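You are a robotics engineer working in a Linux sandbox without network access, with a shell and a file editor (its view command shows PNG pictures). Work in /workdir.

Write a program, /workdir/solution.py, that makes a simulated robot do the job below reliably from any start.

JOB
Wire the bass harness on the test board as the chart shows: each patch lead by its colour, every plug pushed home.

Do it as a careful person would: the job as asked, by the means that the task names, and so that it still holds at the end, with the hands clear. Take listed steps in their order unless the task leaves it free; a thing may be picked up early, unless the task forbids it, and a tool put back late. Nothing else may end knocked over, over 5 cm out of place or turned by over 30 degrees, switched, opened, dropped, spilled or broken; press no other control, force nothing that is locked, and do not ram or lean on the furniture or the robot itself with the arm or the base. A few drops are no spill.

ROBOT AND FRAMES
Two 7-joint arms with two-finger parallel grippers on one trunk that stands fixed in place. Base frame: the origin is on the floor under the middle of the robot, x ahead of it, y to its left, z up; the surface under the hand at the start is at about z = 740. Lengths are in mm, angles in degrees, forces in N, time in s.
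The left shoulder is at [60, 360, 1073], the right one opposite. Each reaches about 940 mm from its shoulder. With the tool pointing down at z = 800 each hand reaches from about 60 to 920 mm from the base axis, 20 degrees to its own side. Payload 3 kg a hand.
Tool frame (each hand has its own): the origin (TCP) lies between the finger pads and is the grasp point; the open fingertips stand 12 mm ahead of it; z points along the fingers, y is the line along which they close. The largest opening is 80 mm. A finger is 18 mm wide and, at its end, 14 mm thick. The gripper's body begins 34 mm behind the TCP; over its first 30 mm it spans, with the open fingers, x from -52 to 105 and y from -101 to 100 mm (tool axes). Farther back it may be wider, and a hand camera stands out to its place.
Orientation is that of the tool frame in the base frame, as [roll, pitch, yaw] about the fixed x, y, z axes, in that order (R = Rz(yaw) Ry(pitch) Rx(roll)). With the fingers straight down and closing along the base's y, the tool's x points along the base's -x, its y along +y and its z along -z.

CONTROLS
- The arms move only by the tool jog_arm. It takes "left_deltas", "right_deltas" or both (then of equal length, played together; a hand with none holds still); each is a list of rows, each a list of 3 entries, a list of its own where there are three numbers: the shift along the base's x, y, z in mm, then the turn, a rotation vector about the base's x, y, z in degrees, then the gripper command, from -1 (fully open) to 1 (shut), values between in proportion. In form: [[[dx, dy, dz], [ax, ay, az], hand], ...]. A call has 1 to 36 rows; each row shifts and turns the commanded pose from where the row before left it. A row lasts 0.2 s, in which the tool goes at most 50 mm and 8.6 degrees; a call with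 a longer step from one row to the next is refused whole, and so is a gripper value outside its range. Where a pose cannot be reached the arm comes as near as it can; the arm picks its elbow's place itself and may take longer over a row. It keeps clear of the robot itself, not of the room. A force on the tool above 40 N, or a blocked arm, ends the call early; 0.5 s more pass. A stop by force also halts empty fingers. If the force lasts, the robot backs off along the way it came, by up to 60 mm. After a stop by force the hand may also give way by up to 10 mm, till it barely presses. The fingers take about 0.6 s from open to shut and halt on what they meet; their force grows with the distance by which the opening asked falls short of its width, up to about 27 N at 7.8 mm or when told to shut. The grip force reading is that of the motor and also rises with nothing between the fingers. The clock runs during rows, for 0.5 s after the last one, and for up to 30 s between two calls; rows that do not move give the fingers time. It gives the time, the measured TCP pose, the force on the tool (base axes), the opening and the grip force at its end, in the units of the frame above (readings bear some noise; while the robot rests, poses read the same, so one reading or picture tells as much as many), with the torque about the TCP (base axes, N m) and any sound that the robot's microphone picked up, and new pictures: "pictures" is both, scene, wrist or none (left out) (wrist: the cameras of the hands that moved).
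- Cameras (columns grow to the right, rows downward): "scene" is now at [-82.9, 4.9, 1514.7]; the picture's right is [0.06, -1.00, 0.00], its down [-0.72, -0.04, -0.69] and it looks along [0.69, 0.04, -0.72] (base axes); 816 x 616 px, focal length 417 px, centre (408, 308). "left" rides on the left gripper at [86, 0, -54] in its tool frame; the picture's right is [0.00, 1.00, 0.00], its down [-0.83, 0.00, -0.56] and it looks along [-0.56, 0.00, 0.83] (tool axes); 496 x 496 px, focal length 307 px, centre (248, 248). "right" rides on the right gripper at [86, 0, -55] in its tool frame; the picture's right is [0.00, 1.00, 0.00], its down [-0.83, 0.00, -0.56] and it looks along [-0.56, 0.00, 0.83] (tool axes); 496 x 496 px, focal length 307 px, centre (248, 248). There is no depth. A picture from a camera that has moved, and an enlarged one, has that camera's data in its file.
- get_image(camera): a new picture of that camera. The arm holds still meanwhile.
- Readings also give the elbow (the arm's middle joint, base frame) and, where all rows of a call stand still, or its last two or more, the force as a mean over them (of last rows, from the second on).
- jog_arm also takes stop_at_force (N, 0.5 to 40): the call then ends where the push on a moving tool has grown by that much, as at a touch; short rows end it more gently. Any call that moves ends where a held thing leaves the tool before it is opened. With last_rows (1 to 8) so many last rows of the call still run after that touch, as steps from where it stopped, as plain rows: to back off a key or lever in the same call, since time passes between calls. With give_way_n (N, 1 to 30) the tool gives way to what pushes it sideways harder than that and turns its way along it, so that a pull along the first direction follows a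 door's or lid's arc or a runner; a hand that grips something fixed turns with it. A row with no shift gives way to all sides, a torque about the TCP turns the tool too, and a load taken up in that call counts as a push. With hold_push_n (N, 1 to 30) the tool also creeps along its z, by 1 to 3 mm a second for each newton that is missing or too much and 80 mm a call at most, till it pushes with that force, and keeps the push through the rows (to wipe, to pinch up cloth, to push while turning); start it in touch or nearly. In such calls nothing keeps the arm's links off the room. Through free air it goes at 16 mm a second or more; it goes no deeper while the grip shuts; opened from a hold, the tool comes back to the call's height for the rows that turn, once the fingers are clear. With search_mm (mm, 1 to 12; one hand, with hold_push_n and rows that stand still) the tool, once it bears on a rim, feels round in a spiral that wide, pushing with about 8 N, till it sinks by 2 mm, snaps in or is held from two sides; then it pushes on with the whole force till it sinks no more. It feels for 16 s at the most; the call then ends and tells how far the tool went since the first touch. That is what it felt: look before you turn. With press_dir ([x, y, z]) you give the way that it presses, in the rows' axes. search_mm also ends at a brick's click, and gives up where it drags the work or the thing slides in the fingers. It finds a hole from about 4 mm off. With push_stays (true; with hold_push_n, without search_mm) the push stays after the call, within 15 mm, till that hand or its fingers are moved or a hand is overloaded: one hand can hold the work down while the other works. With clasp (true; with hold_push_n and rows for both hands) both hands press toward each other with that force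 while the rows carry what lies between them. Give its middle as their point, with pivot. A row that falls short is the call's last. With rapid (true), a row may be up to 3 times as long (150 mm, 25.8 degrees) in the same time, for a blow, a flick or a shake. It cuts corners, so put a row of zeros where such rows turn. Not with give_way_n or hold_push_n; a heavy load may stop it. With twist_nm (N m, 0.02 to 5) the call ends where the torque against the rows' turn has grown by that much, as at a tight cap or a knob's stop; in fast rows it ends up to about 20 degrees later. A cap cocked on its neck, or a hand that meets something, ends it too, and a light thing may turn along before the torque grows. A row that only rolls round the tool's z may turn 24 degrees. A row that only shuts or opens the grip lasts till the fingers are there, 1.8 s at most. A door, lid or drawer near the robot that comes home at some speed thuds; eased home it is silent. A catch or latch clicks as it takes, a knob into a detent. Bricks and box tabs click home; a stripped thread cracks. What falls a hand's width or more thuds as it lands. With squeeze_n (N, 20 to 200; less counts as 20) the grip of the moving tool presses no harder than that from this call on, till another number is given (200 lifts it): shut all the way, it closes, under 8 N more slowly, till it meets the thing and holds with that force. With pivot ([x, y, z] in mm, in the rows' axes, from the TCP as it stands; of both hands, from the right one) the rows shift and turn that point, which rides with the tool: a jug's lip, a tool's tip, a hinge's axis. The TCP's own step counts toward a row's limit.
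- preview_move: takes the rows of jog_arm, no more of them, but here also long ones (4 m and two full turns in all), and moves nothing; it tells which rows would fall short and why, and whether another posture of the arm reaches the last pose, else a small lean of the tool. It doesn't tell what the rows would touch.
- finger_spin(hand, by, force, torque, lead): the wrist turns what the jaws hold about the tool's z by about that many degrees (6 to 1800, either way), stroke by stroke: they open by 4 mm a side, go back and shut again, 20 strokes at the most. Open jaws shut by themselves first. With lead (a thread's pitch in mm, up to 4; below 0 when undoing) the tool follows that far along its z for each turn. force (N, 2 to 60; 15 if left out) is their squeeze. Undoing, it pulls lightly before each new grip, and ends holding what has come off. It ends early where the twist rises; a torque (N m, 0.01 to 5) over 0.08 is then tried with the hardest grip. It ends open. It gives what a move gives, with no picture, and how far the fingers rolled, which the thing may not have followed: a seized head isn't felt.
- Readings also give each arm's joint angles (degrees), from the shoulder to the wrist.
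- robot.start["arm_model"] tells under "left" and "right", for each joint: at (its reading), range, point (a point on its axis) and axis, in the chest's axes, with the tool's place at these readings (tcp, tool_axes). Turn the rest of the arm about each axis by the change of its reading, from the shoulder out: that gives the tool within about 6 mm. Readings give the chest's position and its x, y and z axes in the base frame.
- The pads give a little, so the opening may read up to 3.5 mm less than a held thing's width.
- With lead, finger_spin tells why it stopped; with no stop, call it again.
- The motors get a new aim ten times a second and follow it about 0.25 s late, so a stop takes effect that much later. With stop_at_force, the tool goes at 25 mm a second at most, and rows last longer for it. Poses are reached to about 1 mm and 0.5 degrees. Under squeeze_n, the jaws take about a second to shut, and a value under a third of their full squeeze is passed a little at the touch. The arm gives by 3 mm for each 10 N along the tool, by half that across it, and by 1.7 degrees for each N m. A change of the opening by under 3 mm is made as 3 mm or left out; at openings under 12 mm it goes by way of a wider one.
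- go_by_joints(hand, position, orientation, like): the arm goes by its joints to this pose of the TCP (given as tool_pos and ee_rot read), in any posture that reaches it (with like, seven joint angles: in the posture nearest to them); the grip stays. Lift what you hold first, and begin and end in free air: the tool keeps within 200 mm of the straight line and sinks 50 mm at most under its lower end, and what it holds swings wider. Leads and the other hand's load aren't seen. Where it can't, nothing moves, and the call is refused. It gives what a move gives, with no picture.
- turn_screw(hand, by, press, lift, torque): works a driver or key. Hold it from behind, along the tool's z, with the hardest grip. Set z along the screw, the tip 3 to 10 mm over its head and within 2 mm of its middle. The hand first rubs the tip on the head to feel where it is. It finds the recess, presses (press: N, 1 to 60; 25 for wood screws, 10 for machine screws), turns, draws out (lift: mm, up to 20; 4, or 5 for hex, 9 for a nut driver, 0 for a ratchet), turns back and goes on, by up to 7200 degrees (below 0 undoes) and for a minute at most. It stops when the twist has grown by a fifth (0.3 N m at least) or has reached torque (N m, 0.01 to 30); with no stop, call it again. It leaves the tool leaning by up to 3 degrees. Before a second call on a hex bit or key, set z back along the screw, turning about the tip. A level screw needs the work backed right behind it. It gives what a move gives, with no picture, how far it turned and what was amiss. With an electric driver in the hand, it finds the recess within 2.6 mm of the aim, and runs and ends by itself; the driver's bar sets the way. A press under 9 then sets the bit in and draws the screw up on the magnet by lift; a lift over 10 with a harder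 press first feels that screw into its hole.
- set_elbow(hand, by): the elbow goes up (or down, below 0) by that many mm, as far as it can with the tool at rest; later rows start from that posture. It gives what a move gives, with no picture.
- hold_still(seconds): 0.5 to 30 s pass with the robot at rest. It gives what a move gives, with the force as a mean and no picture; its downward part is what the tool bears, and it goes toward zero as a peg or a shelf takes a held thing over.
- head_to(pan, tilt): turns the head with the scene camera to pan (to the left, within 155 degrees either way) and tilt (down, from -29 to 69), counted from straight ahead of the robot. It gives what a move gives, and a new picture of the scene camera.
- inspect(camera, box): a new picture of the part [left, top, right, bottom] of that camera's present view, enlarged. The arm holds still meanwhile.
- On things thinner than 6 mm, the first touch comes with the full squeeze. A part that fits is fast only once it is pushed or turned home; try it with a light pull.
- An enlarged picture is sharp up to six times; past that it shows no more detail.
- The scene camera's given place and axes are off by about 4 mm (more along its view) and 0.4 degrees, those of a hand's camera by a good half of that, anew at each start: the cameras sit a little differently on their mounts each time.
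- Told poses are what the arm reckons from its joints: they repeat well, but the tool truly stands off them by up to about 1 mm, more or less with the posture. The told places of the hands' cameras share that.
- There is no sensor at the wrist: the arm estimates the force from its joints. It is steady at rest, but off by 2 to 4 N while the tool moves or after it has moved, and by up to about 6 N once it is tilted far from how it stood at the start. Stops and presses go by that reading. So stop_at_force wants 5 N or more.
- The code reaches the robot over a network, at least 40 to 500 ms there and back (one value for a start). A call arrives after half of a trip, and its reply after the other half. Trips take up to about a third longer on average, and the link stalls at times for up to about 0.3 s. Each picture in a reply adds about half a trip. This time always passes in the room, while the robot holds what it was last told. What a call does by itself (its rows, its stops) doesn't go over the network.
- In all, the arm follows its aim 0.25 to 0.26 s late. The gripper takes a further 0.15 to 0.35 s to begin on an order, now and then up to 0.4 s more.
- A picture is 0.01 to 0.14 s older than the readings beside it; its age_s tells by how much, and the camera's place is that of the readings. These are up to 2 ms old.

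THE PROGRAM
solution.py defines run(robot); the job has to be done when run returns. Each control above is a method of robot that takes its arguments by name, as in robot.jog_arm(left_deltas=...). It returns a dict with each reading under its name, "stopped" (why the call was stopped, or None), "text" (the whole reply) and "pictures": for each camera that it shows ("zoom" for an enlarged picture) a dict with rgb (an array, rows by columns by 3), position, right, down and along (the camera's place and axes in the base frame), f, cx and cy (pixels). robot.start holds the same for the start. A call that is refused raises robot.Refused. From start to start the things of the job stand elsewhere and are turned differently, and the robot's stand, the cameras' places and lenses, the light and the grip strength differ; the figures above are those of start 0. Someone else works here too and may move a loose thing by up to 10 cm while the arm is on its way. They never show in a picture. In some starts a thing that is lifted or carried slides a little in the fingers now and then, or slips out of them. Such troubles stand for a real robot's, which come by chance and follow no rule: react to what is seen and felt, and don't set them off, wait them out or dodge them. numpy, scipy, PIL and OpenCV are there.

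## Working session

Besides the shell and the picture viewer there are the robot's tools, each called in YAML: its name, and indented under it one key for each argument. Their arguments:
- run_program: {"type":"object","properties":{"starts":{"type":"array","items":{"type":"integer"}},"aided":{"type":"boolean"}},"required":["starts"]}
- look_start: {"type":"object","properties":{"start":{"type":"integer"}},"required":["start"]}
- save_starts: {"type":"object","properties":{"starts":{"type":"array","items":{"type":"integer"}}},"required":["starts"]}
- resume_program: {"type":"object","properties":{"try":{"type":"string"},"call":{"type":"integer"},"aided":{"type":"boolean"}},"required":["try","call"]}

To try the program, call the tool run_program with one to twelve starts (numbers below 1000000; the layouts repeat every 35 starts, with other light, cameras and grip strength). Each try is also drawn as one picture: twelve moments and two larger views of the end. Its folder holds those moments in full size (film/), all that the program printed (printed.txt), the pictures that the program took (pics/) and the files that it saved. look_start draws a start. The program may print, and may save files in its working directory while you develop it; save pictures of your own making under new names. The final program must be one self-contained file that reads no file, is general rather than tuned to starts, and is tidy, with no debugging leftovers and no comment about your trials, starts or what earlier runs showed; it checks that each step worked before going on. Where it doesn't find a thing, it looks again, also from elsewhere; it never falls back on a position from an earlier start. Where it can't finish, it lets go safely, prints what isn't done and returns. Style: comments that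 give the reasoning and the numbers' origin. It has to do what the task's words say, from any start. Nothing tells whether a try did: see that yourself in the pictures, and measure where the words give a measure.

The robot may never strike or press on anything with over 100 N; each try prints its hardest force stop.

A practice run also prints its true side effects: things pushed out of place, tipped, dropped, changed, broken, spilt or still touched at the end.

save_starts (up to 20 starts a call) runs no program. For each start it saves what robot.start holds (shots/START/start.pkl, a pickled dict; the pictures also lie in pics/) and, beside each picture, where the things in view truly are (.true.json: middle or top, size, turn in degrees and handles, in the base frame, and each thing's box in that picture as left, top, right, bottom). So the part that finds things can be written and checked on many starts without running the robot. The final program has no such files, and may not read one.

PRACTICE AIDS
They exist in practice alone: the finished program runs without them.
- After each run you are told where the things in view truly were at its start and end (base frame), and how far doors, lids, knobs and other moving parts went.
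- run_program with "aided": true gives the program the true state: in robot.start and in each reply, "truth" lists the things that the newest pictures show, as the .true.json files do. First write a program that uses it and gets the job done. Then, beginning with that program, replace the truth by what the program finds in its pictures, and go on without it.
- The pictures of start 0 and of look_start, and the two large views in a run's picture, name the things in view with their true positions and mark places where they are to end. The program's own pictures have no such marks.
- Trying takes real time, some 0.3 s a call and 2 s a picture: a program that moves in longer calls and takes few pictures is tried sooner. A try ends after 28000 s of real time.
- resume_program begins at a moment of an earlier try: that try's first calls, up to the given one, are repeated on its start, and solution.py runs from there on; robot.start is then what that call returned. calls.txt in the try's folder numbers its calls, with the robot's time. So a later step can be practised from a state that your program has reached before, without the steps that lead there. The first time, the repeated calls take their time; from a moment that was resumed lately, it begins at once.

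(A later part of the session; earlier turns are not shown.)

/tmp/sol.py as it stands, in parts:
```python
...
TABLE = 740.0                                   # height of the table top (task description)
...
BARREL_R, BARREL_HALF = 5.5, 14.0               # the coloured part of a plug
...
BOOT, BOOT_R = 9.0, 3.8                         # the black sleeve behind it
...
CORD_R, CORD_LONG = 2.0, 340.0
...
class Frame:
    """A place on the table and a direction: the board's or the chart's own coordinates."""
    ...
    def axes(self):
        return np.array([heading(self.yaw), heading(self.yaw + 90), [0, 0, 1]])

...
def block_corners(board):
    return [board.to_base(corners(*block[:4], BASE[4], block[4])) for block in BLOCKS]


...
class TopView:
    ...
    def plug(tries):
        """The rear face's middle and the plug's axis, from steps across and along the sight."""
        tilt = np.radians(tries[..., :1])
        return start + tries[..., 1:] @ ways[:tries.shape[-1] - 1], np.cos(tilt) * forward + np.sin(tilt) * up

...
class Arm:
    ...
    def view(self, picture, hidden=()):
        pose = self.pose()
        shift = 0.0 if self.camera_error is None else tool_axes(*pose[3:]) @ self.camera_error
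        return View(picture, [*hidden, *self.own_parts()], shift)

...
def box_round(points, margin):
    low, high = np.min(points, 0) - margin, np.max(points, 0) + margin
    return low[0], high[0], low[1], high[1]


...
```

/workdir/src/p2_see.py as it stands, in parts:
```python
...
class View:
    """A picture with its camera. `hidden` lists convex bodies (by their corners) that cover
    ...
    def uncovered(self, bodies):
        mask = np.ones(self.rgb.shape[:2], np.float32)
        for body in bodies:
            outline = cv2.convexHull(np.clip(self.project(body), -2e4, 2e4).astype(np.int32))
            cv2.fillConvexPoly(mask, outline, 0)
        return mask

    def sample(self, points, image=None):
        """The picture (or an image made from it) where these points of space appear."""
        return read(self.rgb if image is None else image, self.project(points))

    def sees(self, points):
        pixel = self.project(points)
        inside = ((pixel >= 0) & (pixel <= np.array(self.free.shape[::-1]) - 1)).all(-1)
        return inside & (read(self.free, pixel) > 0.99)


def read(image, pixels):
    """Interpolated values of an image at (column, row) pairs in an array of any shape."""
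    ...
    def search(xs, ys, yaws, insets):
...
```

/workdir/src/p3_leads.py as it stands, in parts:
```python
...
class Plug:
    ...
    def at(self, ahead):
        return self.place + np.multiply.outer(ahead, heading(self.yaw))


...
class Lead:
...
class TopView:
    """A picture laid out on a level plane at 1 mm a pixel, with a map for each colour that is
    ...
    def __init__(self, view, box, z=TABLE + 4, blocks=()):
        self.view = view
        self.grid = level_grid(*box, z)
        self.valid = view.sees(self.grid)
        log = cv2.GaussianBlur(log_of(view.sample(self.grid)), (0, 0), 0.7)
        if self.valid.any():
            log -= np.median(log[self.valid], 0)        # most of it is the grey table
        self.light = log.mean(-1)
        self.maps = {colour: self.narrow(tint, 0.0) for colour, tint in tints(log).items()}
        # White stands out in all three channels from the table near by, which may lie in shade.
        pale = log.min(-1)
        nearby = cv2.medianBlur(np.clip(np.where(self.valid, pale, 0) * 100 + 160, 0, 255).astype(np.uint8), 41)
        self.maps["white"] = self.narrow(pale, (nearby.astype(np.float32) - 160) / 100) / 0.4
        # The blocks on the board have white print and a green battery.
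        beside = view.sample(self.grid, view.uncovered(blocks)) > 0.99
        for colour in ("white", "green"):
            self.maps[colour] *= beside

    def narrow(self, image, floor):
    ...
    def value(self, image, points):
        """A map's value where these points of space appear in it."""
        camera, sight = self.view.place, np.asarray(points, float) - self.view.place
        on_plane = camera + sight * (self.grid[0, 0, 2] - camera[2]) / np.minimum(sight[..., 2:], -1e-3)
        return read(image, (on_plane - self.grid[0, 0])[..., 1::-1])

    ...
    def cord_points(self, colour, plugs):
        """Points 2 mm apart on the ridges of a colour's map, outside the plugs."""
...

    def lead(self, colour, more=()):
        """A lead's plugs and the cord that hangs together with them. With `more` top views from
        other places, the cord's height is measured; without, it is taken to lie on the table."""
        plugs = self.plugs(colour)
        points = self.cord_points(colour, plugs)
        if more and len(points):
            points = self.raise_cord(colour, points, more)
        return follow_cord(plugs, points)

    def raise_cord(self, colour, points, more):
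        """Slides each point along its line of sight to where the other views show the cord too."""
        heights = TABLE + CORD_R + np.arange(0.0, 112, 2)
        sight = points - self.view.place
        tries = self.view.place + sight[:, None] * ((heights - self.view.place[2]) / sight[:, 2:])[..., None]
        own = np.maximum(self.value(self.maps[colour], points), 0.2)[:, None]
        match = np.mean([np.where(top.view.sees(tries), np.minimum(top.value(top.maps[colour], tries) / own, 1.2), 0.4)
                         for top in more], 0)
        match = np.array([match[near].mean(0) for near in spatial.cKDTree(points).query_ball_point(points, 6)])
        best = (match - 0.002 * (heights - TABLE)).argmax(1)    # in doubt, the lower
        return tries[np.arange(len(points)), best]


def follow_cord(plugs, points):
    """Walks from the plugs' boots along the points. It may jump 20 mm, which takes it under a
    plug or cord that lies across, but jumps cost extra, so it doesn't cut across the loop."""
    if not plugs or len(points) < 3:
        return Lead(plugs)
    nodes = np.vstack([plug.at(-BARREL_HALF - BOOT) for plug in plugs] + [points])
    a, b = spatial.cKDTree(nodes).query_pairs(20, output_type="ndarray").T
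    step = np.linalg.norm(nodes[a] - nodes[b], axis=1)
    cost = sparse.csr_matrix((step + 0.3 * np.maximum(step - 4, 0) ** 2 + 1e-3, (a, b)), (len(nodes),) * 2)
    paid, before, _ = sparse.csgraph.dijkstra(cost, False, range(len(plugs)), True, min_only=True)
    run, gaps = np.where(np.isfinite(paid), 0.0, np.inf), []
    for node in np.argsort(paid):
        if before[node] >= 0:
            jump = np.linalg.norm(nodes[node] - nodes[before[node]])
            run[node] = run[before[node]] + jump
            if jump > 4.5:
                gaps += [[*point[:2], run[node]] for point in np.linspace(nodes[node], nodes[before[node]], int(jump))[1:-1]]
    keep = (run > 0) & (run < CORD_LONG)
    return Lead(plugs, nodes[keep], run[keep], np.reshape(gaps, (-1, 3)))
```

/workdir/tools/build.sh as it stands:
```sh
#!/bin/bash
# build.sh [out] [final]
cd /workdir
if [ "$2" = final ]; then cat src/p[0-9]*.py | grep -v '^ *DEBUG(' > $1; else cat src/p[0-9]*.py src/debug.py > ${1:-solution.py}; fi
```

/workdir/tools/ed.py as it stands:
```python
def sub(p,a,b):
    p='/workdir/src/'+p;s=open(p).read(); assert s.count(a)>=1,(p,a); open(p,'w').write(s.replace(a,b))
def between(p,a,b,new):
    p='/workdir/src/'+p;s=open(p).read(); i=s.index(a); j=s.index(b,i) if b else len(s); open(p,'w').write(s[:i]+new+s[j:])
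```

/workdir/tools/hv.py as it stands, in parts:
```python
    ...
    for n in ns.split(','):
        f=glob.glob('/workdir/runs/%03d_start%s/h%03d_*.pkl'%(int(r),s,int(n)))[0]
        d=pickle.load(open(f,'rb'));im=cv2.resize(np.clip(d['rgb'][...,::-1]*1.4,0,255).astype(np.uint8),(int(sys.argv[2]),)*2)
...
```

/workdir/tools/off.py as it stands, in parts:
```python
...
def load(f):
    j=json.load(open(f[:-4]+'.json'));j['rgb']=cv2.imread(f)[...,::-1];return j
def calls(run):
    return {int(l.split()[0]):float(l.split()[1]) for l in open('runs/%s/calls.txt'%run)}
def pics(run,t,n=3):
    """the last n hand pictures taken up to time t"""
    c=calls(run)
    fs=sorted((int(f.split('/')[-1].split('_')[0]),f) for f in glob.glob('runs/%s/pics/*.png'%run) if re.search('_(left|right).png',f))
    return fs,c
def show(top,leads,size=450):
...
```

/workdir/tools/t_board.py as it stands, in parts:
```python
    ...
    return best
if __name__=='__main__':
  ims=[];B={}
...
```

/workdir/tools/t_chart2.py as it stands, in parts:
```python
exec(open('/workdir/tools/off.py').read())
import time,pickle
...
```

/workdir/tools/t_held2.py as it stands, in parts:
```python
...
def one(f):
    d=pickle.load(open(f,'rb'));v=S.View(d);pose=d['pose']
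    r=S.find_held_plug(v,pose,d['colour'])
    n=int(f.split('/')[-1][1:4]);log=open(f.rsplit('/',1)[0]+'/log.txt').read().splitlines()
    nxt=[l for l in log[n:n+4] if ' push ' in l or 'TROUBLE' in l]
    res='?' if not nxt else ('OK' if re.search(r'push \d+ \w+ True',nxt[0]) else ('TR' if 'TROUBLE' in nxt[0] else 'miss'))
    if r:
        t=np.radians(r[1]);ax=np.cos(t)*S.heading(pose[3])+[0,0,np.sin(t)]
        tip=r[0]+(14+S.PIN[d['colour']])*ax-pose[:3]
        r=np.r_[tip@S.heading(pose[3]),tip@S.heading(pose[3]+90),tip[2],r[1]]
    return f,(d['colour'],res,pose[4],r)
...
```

```bash
cd /workdir; cp src/p3_leads.py /tmp/p3old.py; cat > /tmp/e7.py <<'EOF'
import sys; sys.path.insert(0,'tools')
from ed import *
F='p3_leads.py'
between(F,"    def lead(self, colour, more=()):",None,'''    def lead(self, colour, more=()):
        """A lead's plugs and the cord that hangs together with them. With `more` top views from
        other places, the cord's height is measured; without, it is taken to lie on the table."""
        plugs = self.plugs(colour)
        points = self.cord_points(colour, plugs)
        if not plugs or len(points) < 3:
            return Lead(plugs)
        flat = np.vstack([plug.at(-BARREL_HALF - BOOT) for plug in plugs] + [points])
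        links = link_cord(flat, len(plugs))
        cord = self.raise_cord(colour, flat, links, more) if more else flat
        run, gaps = np.zeros(len(cord)), []
        for point, before in links:
            run[point] = run[before] + np.linalg.norm(cord[point] - cord[before])
            jump = np.linalg.norm(flat[point] - flat[before])
            if jump > 4.5:
                gaps += [[*each[:2], run[point]] for each in np.linspace(cord[point], cord[before], int(jump))[1:-1]]
        keep = (run > 0) & (run < CORD_LONG)
        return Lead(plugs, cord[keep], run[keep], np.reshape(gaps, (-1, 3)))

    def raise_cord(self, colour, points, links, more):
        """Slides each point along its line of sight to where the other views show the cord too,
        without sudden steps between linked points (dynamic programming, from the far ends in)."""
        heights = CORD_R + np.arange(0.0, 150, 2)
        sight = points - self.view.place
        tries = self.view.place + sight[:, None] * ((TABLE + heights - self.view.place[2]) / sight[:, 2:])[..., None]
        own = np.maximum(self.value(self.maps[colour], points), 0.2)[:, None]
        match = np.mean([np.where(top.view.sees(tries), np.minimum(top.value(top.maps[colour], tries) / own, 1.2), 0.4)
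                         for top in more], 0)
        cost = 0.001 * heights - match          # in doubt, the lower
        step = 0.03 * abs(heights - heights[:, None]) + 0.003 * (heights - heights[:, None]) ** 2
        for point, before in links[::-1]:
            cost[before] += (cost[point] + step).min(1)
        best = cost.argmin(1)
        for point, before in links:
            best[point] = (cost[point] + step[best[before]]).argmin()
        return tries[np.arange(len(points)), best]


def link_cord(points, ends):
    """Walks along the points from the first few, the plugs' boots, and lists each point that it
    gets to with the one before it. It may jump 20 mm, which takes it under a plug or cord that
    lies across, but jumps cost extra, so it doesn't cut across the loop."""
    a, b = spatial.cKDTree(points).query_pairs(20, output_type="ndarray").T
    step = np.linalg.norm(points[a] - points[b], axis=1)
    cost = sparse.csr_matrix((step + 0.3 * np.maximum(step - 4, 0) ** 2 + 1e-3, (a, b)), (len(points),) * 2)
    paid, before, _ = sparse.csgraph.dijkstra(cost, False, range(ends), True, min_only=True)
    return [(point, before[point]) for point in np.argsort(paid) if before[point] >= 0]
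''')
sub(F,'''        beside = view.sample(self.grid, view.uncovered(blocks)) > 0.99
        for colour in ("white", "green"):
            self.maps[colour] *= beside
''','''        for colour, alike in (("white", blocks), ("green", blocks[:1])):
            self.maps[colour] *= view.sample(self.grid, view.uncovered(alike)) > 0.99
''')
EOF
python3 /tmp/e7.py; cat > tools/t_trace.py <<'EOF'
exec(open('/workdir/tools/off.py').read())
import pickle
from multiprocessing import Pool
def cases(run):
    log=open(run+'/log.txt').read().splitlines();c=calls(run[5:])
    fs=sorted((int(f.split('/')[-1].split('_')[0]),f) for f in glob.glob(run+'/pics/*.png') if re.search('_(left|right).png',f))
    for l in log:
        w=l.split()
        if len(w)>3 and w[2]=='lead':
            t=float(w[1][1:]);yield run,int(w[0]),w[3],[f for n,f in fs if n>0 and c.get(n-1,1e9)<=t+1][-3:]
def trace(a):
    run,n,colour,fs=a
    h=sorted(glob.glob(run+'/h*pkl'));board=S.Frame(*pickle.load(open(h[0],'rb'))['board'])
    vs=[S.View(load(f)) for f in fs];v=vs[0]
    target=v.place+v.axes[2]*(744-v.place[2])/v.axes[2][2]
    tops=[S.TopView(x,S.box_round([target],250),744,S.block_corners(board)) for x in vs]
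    L=tops[0].lead(colour,tops[1:])
    return a,tops[0],L,board
def tile(a):
    a,top,L,board=trace(a)
    if not len(L.cord): return np.zeros((300,600,3),np.uint8)
    im=show(top,[L],top.grid.shape[0]);o=top.grid[-1,-1];cam=top.view.place
    p=L.points();p=cam+(p-cam)*((o[2]-cam[2])/(p[:,2:]-cam[2]));m=(p.min(0)+p.max(0))/2
    im=cv2.getRectSubPix(im,(260,260),(float(o[1]-m[1]),float(o[0]-m[0])));im=cv2.resize(im,(300,300),interpolation=cv2.INTER_NEAREST)
    g=np.full((300,300,3),255,np.uint8)
    for z in range(0,150,20): cv2.line(g,(0,290-z*2),(300,290-z*2),(220,220,220))
    for r,q in zip(L.run,L.cord): cv2.circle(g,(int(r*1.1),int(290-(q[2]-740)*2)),1,(0,0,255),-1)
    cv2.putText(g,'%s:%d %s run %.0f'%(a[0][5:],a[1],a[2],L.run.max()),(3,14),0,.45,(0,0,0),1)
    return np.hstack([im,g])
if __name__=='__main__':
    sel=[]
    for a in sys.argv[1:]:
        r,ns=a.split(':');r,s=r.split('_')
        sel+=[c for c in cases('runs/%03d_start%s'%(int(r),s)) if ns=='*' or str(c[1]) in ns.split(',')]
    with Pool(2) as p: ims=p.map(tile,sel)
    while len(ims)%3: ims.append(ims[0]*0)
    cv2.imwrite('v/a.png',np.vstack([np.hstack(ims[i:i+3]) for i in range(0,len(ims),3)]))
EOF
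grep -h " lead " runs/023_start89/log.txt runs/023_start73/log.txt runs/023_start90/log.txt| cut -c1-50; python3 tools/t_trace.py 23_82:45,51,57 23_99:23,76,84,96 23_89:46 23_90:1,82 23_88:1,9
```

```text
1 t52 lead red 2 175 164.4 True {'white': (np.floa
23 t190 lead white 2 171 171.5 True {'blue': (np.f
46 t359 lead blue 2 107 178.3 False {'green': (np.
75 t543 lead green 2 201 169.6 True {} True
1 t41 lead red 2 177 164.2 True {'white': (np.floa
23 t167 lead white 2 182 256.2 False {'blue': (np.
48 t316 lead blue 2 174 167.9 True {'green': (np.f
71 t448 lead green 2 220 171.7 True {} True
75 t473 TROUBLE the green lead slipped out of the 
80 t498 lead green 2 102 191.3 False {} False
1 t53 lead blue 2 200 192.2 True {'red': (np.float
8 t120 lead red 2 183 162.7 True {'white': (np.flo
30 t250 lead green 2 188 166.2 True {'white': (np.
38 t308 lead white 2 183 167.7 True {'blue': (np.f
82 t531 lead green 2 177 169.9 True {} True
```

View /workdir/v/a.png

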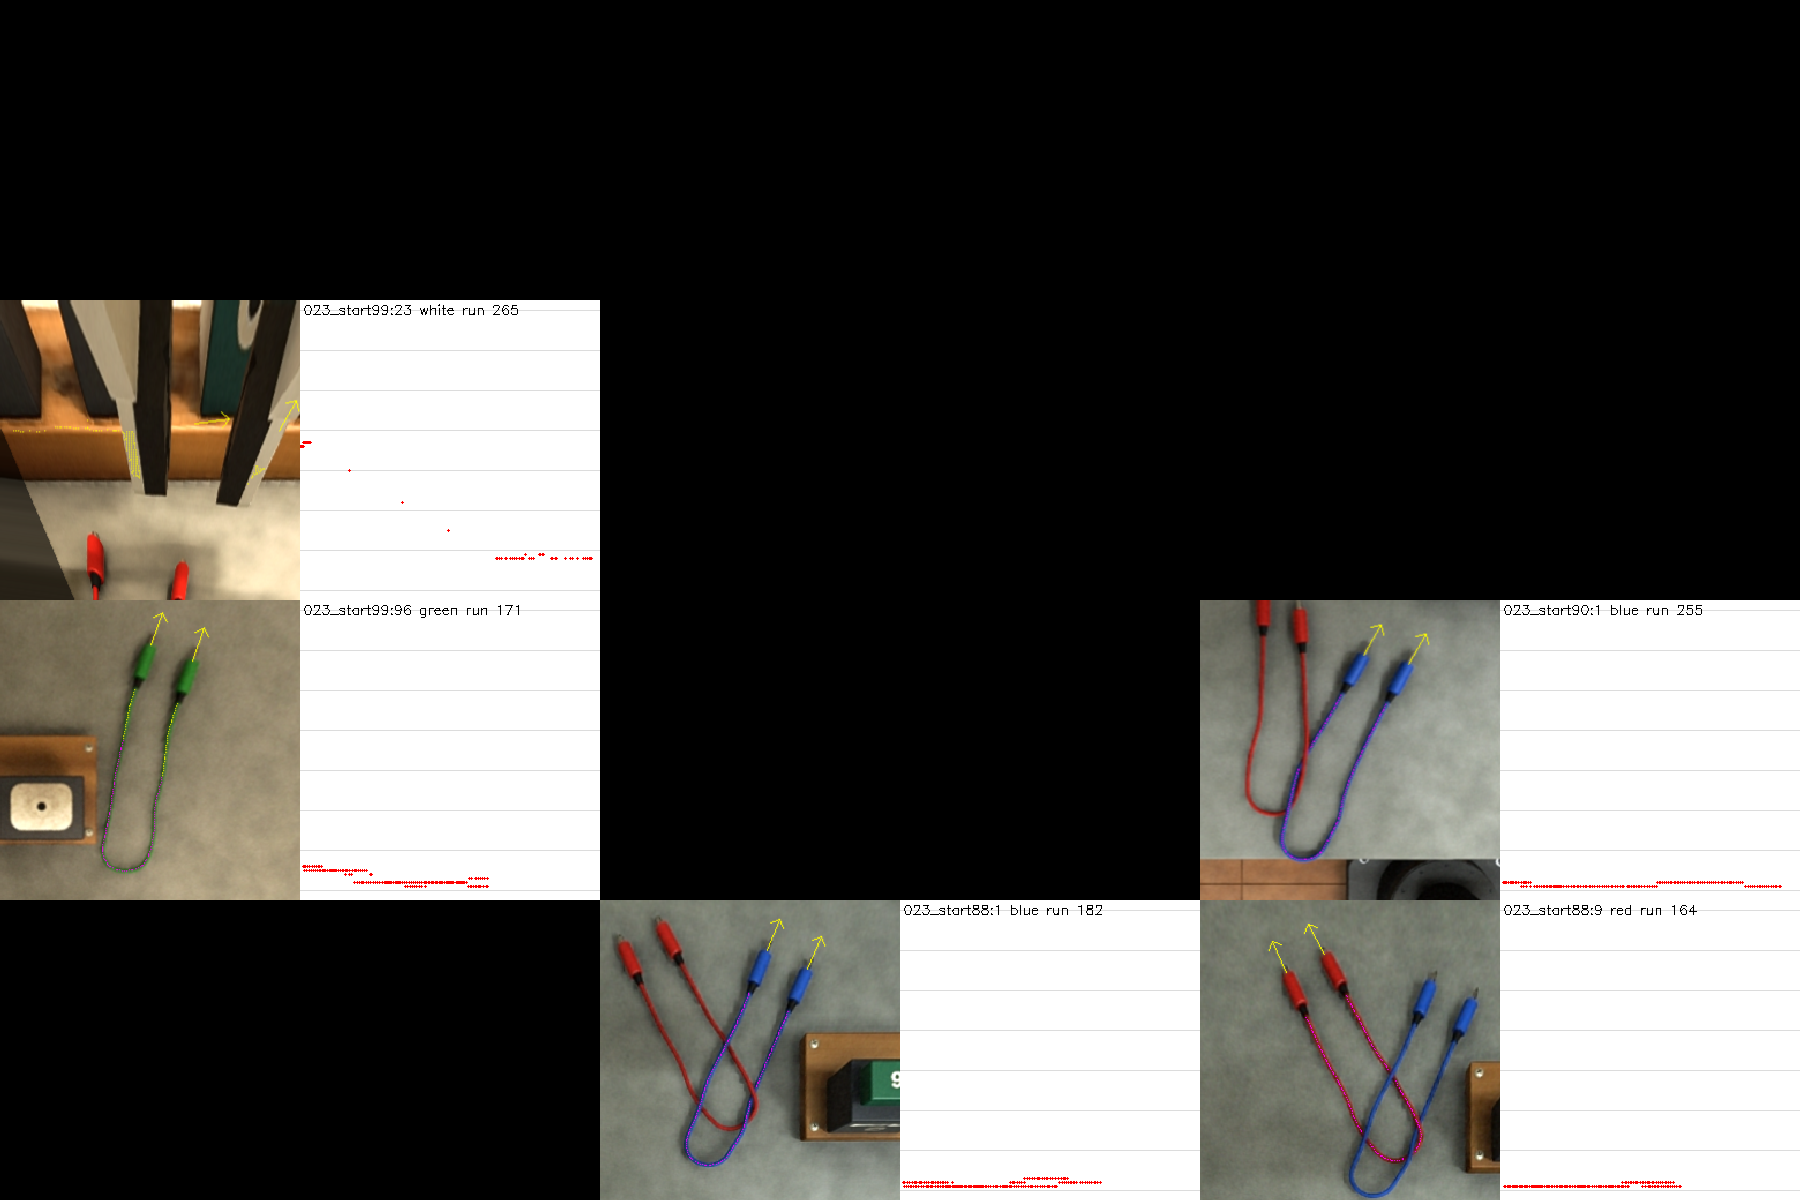

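```bash
cd /workdir; ls runs/023_start82/pics | grep png | sed -n 1,400p | tr '\n' ' ' | cut -c1-900; echo; cat runs/023_start82/pics/$(ls runs/023_start82/pics | grep left.json | sed -n 5p); grep -n "get_image\|inspect" runs/023_start82/calls.txt | head -20
```

```text
000_left.png 000_right.png 000_scene.png 004_scene.png 005_zoom.png 006_zoom.png 009_zoom.png 011_zoom.png 015_zoom.png 018_zoom.png 020_scene.png 021_zoom.png 022_zoom.png 025_left.png 027_left.png 030_left.png 033_left.png 049_left.png 053_zoom.png 056_right.png 064_zoom.png 078_left.png 081_left.png 089_zoom.png 102_scene.png 103_zoom.png 104_zoom.png 106_right.png 108_right.png 111_right.png 113_right.png 127_right.png 130_zoom.png 132_right.png 140_zoom.png 150_right.png 152_zoom.png 155_right.png 162_zoom.png 171_scene.png 172_zoom.png 173_zoom.png 175_left.png 177_left.png 179_left.png 184_scene.png 185_zoom.png 186_zoom.png 188_left.png 190_left.png 192_left.png 197_scene.png 198_zoom.png 199_zoom.png 201_left.png 203_left.png 205_left.png 207_left.png 221_right.png 224_zoom.png 226_right.png 233_zoom.png 244_right.png 246_zoom.png 248_right.png 256_zoom.png 263_scene.png 264_zoo

{"position": [543.2, 345.3, 840.2], "right": [0.9397, 0.3421, -0.0032], "down": [0.2843, -0.7755, 0.5637], "along": [0.1904, -0.5306, -0.826], "f": 306.8, "cx": 248.0, "cy": 248.0, "age_s": 0.101}3:3 7.4 s get_image
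4:4 8.1 s inspect
5:5 10.1 s inspect
7:7 16.2 s inspect
9:9 20.3 s inspect
12:12 29.8 s inspect
14:14 33.9 s inspect
16:16 38.1 s get_image
17:17 39.1 s inspect
18:18 40.4 s inspect
20:20 46.0 s get_image
22:22 48.7 s get_image
24:24 51.4 s get_image
26:26 58.5 s get_image
37:37 96.4 s get_image
40:40 106.6 s inspect
42:42 109.5 s get_image
49:49 122.1 s inspect
60:60 150.2 s get_image
62:62 155.6 s get_image
```

```bash
cd /workdir; ls; wc -l src/*; cat tools/build.sh
```

```text
boards.pkl
frames.pkl
pics
runs
shots
solution.py
src
src_019
start0
tools
v
   26 src/debug.py
  141 src/p1_model.py
  145 src/p2_see.py
  190 src/p3_leads.py
  127 src/p4_close.py
  214 src/p5_arm.py
  714 src/p6_job.py
 1557 total
#!/bin/bash
# build.sh [out] [final]
cd /workdir
if [ "$2" = final ]; then cat src/p[0-9]*.py | grep -v '^ *DEBUG(' > $1; else cat src/p[0-9]*.py src/debug.py > ${1:-solution.py}; fi
```

```bash
cd /workdir; cat src/p1_model.py src/p2_see.py
```

```text
"""Wire the bass harness on the test board as its chart shows.

The head camera finds the board, the chart and the leads, and the wiring is read off the chart.
Then, lead by lead in the chart's order:
  1. The lead is lifted by the middle of its cord till both plugs hang free, and is laid down
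     before its sockets while the hand draws back, so that both plugs point at the board.
  2. Each plug is taken by its barrel, measured in the fingers, set before its socket (measured
     by the same hand camera) and pushed in till it snaps.
At the end every socket is looked at once more.

Lengths are in mm, angles in degrees, places in the base frame. On the board, u runs forward
from the plane of the sockets and v to the left from the middle of their row.
"""
import itertools
from dataclasses import dataclass, field

import cv2
import numpy as np
from scipy import sparse, spatial
from scipy.spatial.transform import Rotation

HANDS = ("left", "right")
COLOURS = ("red", "white", "blue", "green")     # in the order of the chart's list

# ---- Sizes of the things, as measured in camera pictures ---------------------------------------
TABLE = 740.0                                   # height of the table top (task description)
TABLE_FRONT = -245.0                            # u of its front edge
SOCKET_V = (218.0, 130.0, 54.0, 18.0, -18.0, -54.0, -130.0, -218.0)     # left to right
SOCKET_UP = 40.0                                # their axes over the table
RING_R = 7.5                                    # the metal ring round each socket
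BASE = (-5, 88, -266, 266, 16)                  # u from, to, v from, to, height
BLOCKS = ((0, 50, 186, 250, 77),                # battery
          (0, 48, 104, 156, 66), (9, 35, 80, 180, 84),          # neck pickup: box, bar
          (0, 72, -78, 78, 62), (33, 57, -58, 58, 80),          # preamp: box, knobs
          (0, 48, -156, -104, 66), (9, 35, -180, -80, 84),      # bridge pickup: box, bar
          (0, 50, -250, -186, 70))              # output jack
CHART_WIDE, CHART_HIGH, CHART_LEAN = 420.0, 305.0, 30.0         # the printed face
CHART_DEEP = 173.0                              # its wedge-shaped stand
TERMINAL_X = (-167.0, -99.5, -44.5, -15.0, 15.0, 44.5, 99.5, 167.0)     # dots of the diagram
TERMINAL_Y = 194.0                              # and their height along the face
BARREL_R, BARREL_HALF = 5.5, 14.0               # the coloured part of a plug
RIM_R = 6.0                                     # its outline at the ends
BOOT, BOOT_R = 9.0, 3.8                         # the black sleeve behind it
PIN = {"red": 9.5, "white": 14.0, "blue": 14.0, "green": 14.0}
CORD_R, CORD_LONG = 2.0, 340.0

# ---- The hand, in its tool frame (task description; the split into parts from pictures) --------
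FINGER_END, FINGER_HALF, FINGER_THICK = 12.0, 9.0, 14.0
PAD_X, PAD_THICK, PAD_TIP, PAD_REAR = 9.0, 9.15, 9.15, -5.35    # a finger's dark pad, as drawn
HAND_PARTS = ((-24, 32, -101, 101, -100, -34),  # body: x from, to, y from, to, z from, to
              (-53, -24, -17, 17, -86, -48),    # box opposite the camera
              (32, 110, -14, 14, -90, -50),     # camera on its bracket
              (-55, 55, -55, 55, -260, -100))   # wrist


class Failed(Exception):
    """A step didn't work; the text says which."""


def heading(angle):
    """The level unit vector at this angle from the base's x."""
    a = np.radians(angle)
    return np.stack([np.cos(a), np.sin(a), np.zeros_like(a)], -1)


def wrap(angle):
    return (angle + 180.0) % 360.0 - 180.0


def corners(x0, x1, y0, y1, z0, z1):
    return np.array(list(itertools.product((x0, x1), (y0, y1), (z0, z1))), float)


def tool_axes(yaw, pitch=0.0, roll=0.0):
    """The tool's axes as columns. At zero the fingers point down and close along y, with the
    camera on the robot's side; pitch swings the fingers forward, roll to the left."""
    turn = Rotation.from_euler("ZXY", [yaw, roll, -pitch], degrees=True)
    return turn.as_matrix() @ np.diag([-1.0, 1.0, -1.0])


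@dataclass
class Frame:
    """A place on the table and a direction: the board's or the chart's own coordinates."""
    x: float
    y: float
    yaw: float

    def axes(self):
        return np.array([heading(self.yaw), heading(self.yaw + 90), [0, 0, 1]])

    def to_base(self, local):
        return np.asarray(local, float) @ self.axes() + [self.x, self.y, TABLE]

    def to_local(self, point):
        return (np.asarray(point, float) - [self.x, self.y, TABLE]) @ self.axes().T


def socket_place(board, socket):
    return board.to_base([0, SOCKET_V[socket], SOCKET_UP])


def chart_point(chart, right, up):
    """A point of the chart's face, counted from the middle of its lower edge."""
    lean = np.radians(CHART_LEAN)
    right, up = np.broadcast_arrays(right, up)
    return chart.to_base(np.stack([up * np.sin(lean), -right, up * np.cos(lean)], -1))


def block_corners(board):
    return [board.to_base(corners(*block[:4], BASE[4], block[4])) for block in BLOCKS]


def chart_corners(chart):
    """The chart's stand, with 8 mm to spare."""
    half, top = CHART_WIDE / 2 + 8, CHART_HIGH * np.cos(np.radians(CHART_LEAN)) + 8
    return chart.to_base(np.vstack([corners(-8, CHART_DEEP, -half, half, 0, 0),
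                                    corners(CHART_DEEP - 30, CHART_DEEP, -half, half, top, top)]))


def clearance(points, board, chart):
    """How far each point stays from the board and the chart; zero inside them."""
    local = board.to_local(points)
    gap = np.full(local.shape[:-1], np.inf)
    for u0, u1, v0, v1, top in (BASE,) + BLOCKS:
        outside = np.maximum(np.maximum([u0, v0, -99] - local, local - [u1, v1, top]), 0)
        gap = np.minimum(gap, np.linalg.norm(outside, axis=-1))
    u, v, z = np.moveaxis(chart.to_local(points), -1, 0)
    lean = np.radians(CHART_LEAN)
    to_chart = np.maximum.reduce([z * np.sin(lean) - u * np.cos(lean), abs(v) - CHART_WIDE / 2,
                                  z - CHART_HIGH * np.cos(lean), u - CHART_DEEP])
    # The chart is placed by the head camera alone, whose error is some 10 mm at that distance.
    return np.minimum(gap, np.maximum(to_chart - 12, 0))


def finger_corners(opening, side):
    """A convex hull round one finger, which thickens outward toward the hand's body."""
    w = opening / 2
    hull = np.vstack([corners(-9.5, 9.5, w, w + FINGER_THICK, FINGER_END, FINGER_END),
                      corners(-10, 10, w, w + 17, -10, -10),
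                      corners(-13, 13, w + 8, w + 36, -34, -34)])
    return hull * [1, side, 1]


# ==== Pictures ==================================================================================

class View:
    """A picture with its camera. `hidden` lists convex bodies (by their corners) that cover
    parts of the picture; `shift` and `turn` correct the camera's told place and axes."""

    def __init__(self, picture, hidden=(), shift=0.0, turn=Rotation.identity()):
        self.rgb = np.asarray(picture["rgb"], np.float32)
        self.place = np.asarray(picture["position"], float) + shift
        self.axes = turn.apply(np.array([picture["right"], picture["down"], picture["along"]], float))
        self.f = float(picture["f"])
        self.centre = np.array([picture["cx"], picture["cy"]]) - 0.5    # as an array index
        self.free = self.uncovered(hidden)

    def project(self, points):
        d = (np.asarray(points, float) - self.place) @ self.axes.T
        return self.centre + self.f * d[..., :2] / np.maximum(d[..., 2:], 1.0)

    def uncovered(self, bodies):
        mask = np.ones(self.rgb.shape[:2], np.float32)
        for body in bodies:
            outline = cv2.convexHull(np.clip(self.project(body), -2e4, 2e4).astype(np.int32))
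            cv2.fillConvexPoly(mask, outline, 0)
        return mask

    def sample(self, points, image=None):
        """The picture (or an image made from it) where these points of space appear."""
        return read(self.rgb if image is None else image, self.project(points))

    def sees(self, points):
        pixel = self.project(points)
        inside = ((pixel >= 0) & (pixel <= np.array(self.free.shape[::-1]) - 1)).all(-1)
        return inside & (read(self.free, pixel) > 0.99)


def read(image, pixels):
    """Interpolated values of an image at (column, row) pairs in an array of any shape."""
    flat = np.asarray(pixels, np.float32).reshape(-1, 2)
    count, wide = len(flat), 4096               # remap takes no more than 32767 in a row
    flat = np.resize(flat, (-(-count // wide), min(count, wide), 2))
    values = cv2.remap(image, flat, None, cv2.INTER_LINEAR, borderMode=cv2.BORDER_REPLICATE)
    return values.reshape((-1,) + image.shape[2:])[:count].reshape(np.shape(pixels)[:-1] + image.shape[2:])


def log_of(rgb):
    """Logarithms make contrasts independent of the light; the offset tames noise in the dark."""
    return np.log(np.maximum(rgb, 0) + 12.0)


def disc(diameter):
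    return cv2.getStructuringElement(cv2.MORPH_ELLIPSE, (diameter, diameter))


def level_grid(x0, x1, y0, y1, z):
    """Points 1 mm apart on a level plane; the first index runs along x, the second along y."""
    x, y = np.meshgrid(np.arange(x0, x1), np.arange(y0, y1), indexing="ij")
    return np.stack([x, y, np.full(x.shape, z)], -1)


def tints(log):
    """How red, blue and green each pixel is, scaled to about 1 on a lead. Wood and floor tiles
    are reddish too, but hold far more green than blue, which the red lead doesn't."""
    r, g, b = np.moveaxis(log, -1, 0)
    return {"red": (r - g - 0.9 * np.maximum(g - b - 0.15, 0)) / 1.1,
            "blue": (b - np.maximum(r, g)) / 0.7,
            "green": (g - np.maximum(r, b)) / 0.7}


# ==== Finding the board and the chart ===========================================================

def find_board(view):
    """The board by its row of eight bright rings with dark holes, or None."""
    grid = level_grid(400, 1000, -500, 450, TABLE + SOCKET_UP)
    grey = log_of(view.sample(grid).mean(-1))
    radius = np.hypot(*np.mgrid[-12:13, -12:13])

    def mean_over(mask):
        return cv2.filter2D(grey, -1, (mask / mask.sum()).astype(np.float32))

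    ring = mean_over((radius > 3.5) & (radius < 6.3))
    rings = np.minimum(ring - mean_over((radius > 8.5) & (radius < 11)),
                       2 * (ring - mean_over(radius < 1.5)))
    rings = np.clip(cv2.dilate(rings, disc(3)), 0, 0.6) / 0.6 * view.sees(grid)
    best, board = 0.7, None                     # at least this share of the rings must show
    for yaw in np.arange(-20, 20.1, 0.4):
        steps = np.rint(np.outer(SOCKET_V, heading(yaw + 90)[:2])).astype(int)
        score = np.mean([np.roll(rings, -step, (0, 1)) for step in steps], 0)
        score = cv2.GaussianBlur(score.astype(np.float32), (0, 0), 1)
        if score.max() > best:
            best = score.max()
            board = Frame(*grid[np.unravel_index(score.argmax(), score.shape)][:2], yaw)
    return board


def find_chart(view, board, guess=None):
    """The chart by the upper and side edges of its white face, or None. The blue channel sets
    it off best from the beige wall."""
    blue = log_of(cv2.GaussianBlur(view.rgb[..., 2], (0, 0), 0.8))
    half, along = CHART_WIDE / 2, np.linspace(0.03, 0.97, 14)
    side = CHART_HIGH * (0.25 + 0.75 * along)   # the board may hide the lowest quarter

    def rim(inset):
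        return np.vstack([chart_point(Frame(0, 0, 0), a, b) for a, b in (
            (CHART_WIDE * along - half, CHART_HIGH - inset), (inset - half, side), (half - inset, side))])

    def edges(places, yaw, inset):
        # Beyond a line of print comes paper again, beyond the edge none.
        inner, *outer = (view.sample(places + rim(d) @ Frame(0, 0, yaw).axes(), blue)
                         for d in (inset, -inset, -inset - 10, -inset - 18))
        return np.clip(inner - np.max(outer, 0), -0.3, 0.3).mean(1) / 0.3

    def search(xs, ys, yaws, insets):
        best, found = 0.0, None
        places = np.stack(np.meshgrid(xs, ys, [0.0]), -1).reshape(-1, 1, 3)
        for yaw in yaws:
            score = np.mean([edges(places, yaw, inset) for inset in insets], 0)
            if score.max() > best:
                best, found = score.max(), Frame(*places[score.argmax(), 0, :2], yaw)
        return found, best

    if guess is None:
        guess, _ = search(board.x + np.arange(60, 330, 6), board.y + np.arange(-330, 330, 6),
                          board.yaw + np.arange(-24, 25, 3), [7.0])
    score = 0.0
    for step in (2.0, 0.7):
        if guess is not None:
            near = np.arange(-6, 7) * step
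            guess, score = search(guess.x + near, guess.y + near, guess.yaw + near / 3, [1.5, 3.0, 5.0])
    return guess if score > 0.5 else None


def read_chart(view, chart):
    """The two sockets of each colour, or None. The diagram shows the sockets in their order on
    the board, each with a dot from which a wire of the lead's colour runs down."""
    paper = np.median(log_of(view.sample(chart_point(chart, np.linspace(-190, 190, 40), 45.0))), 0)
    wiring = {colour: [] for colour in COLOURS}
    for socket, x in enumerate(TERMINAL_X):
        strip = chart_point(chart, x + np.arange(-12, 12.1, 0.5)[:, None], TERMINAL_Y - np.arange(0.0, 18))
        strength = {colour: np.median(tint, 1).max()
                    for colour, tint in tints(log_of(view.sample(strip)) - paper).items()}
        colour = max(strength, key=strength.get)
        wiring[colour if strength[colour] > 0.35 else "white"].append(socket)
    return wiring if all(len(pair) == 2 for pair in wiring.values()) else None
```

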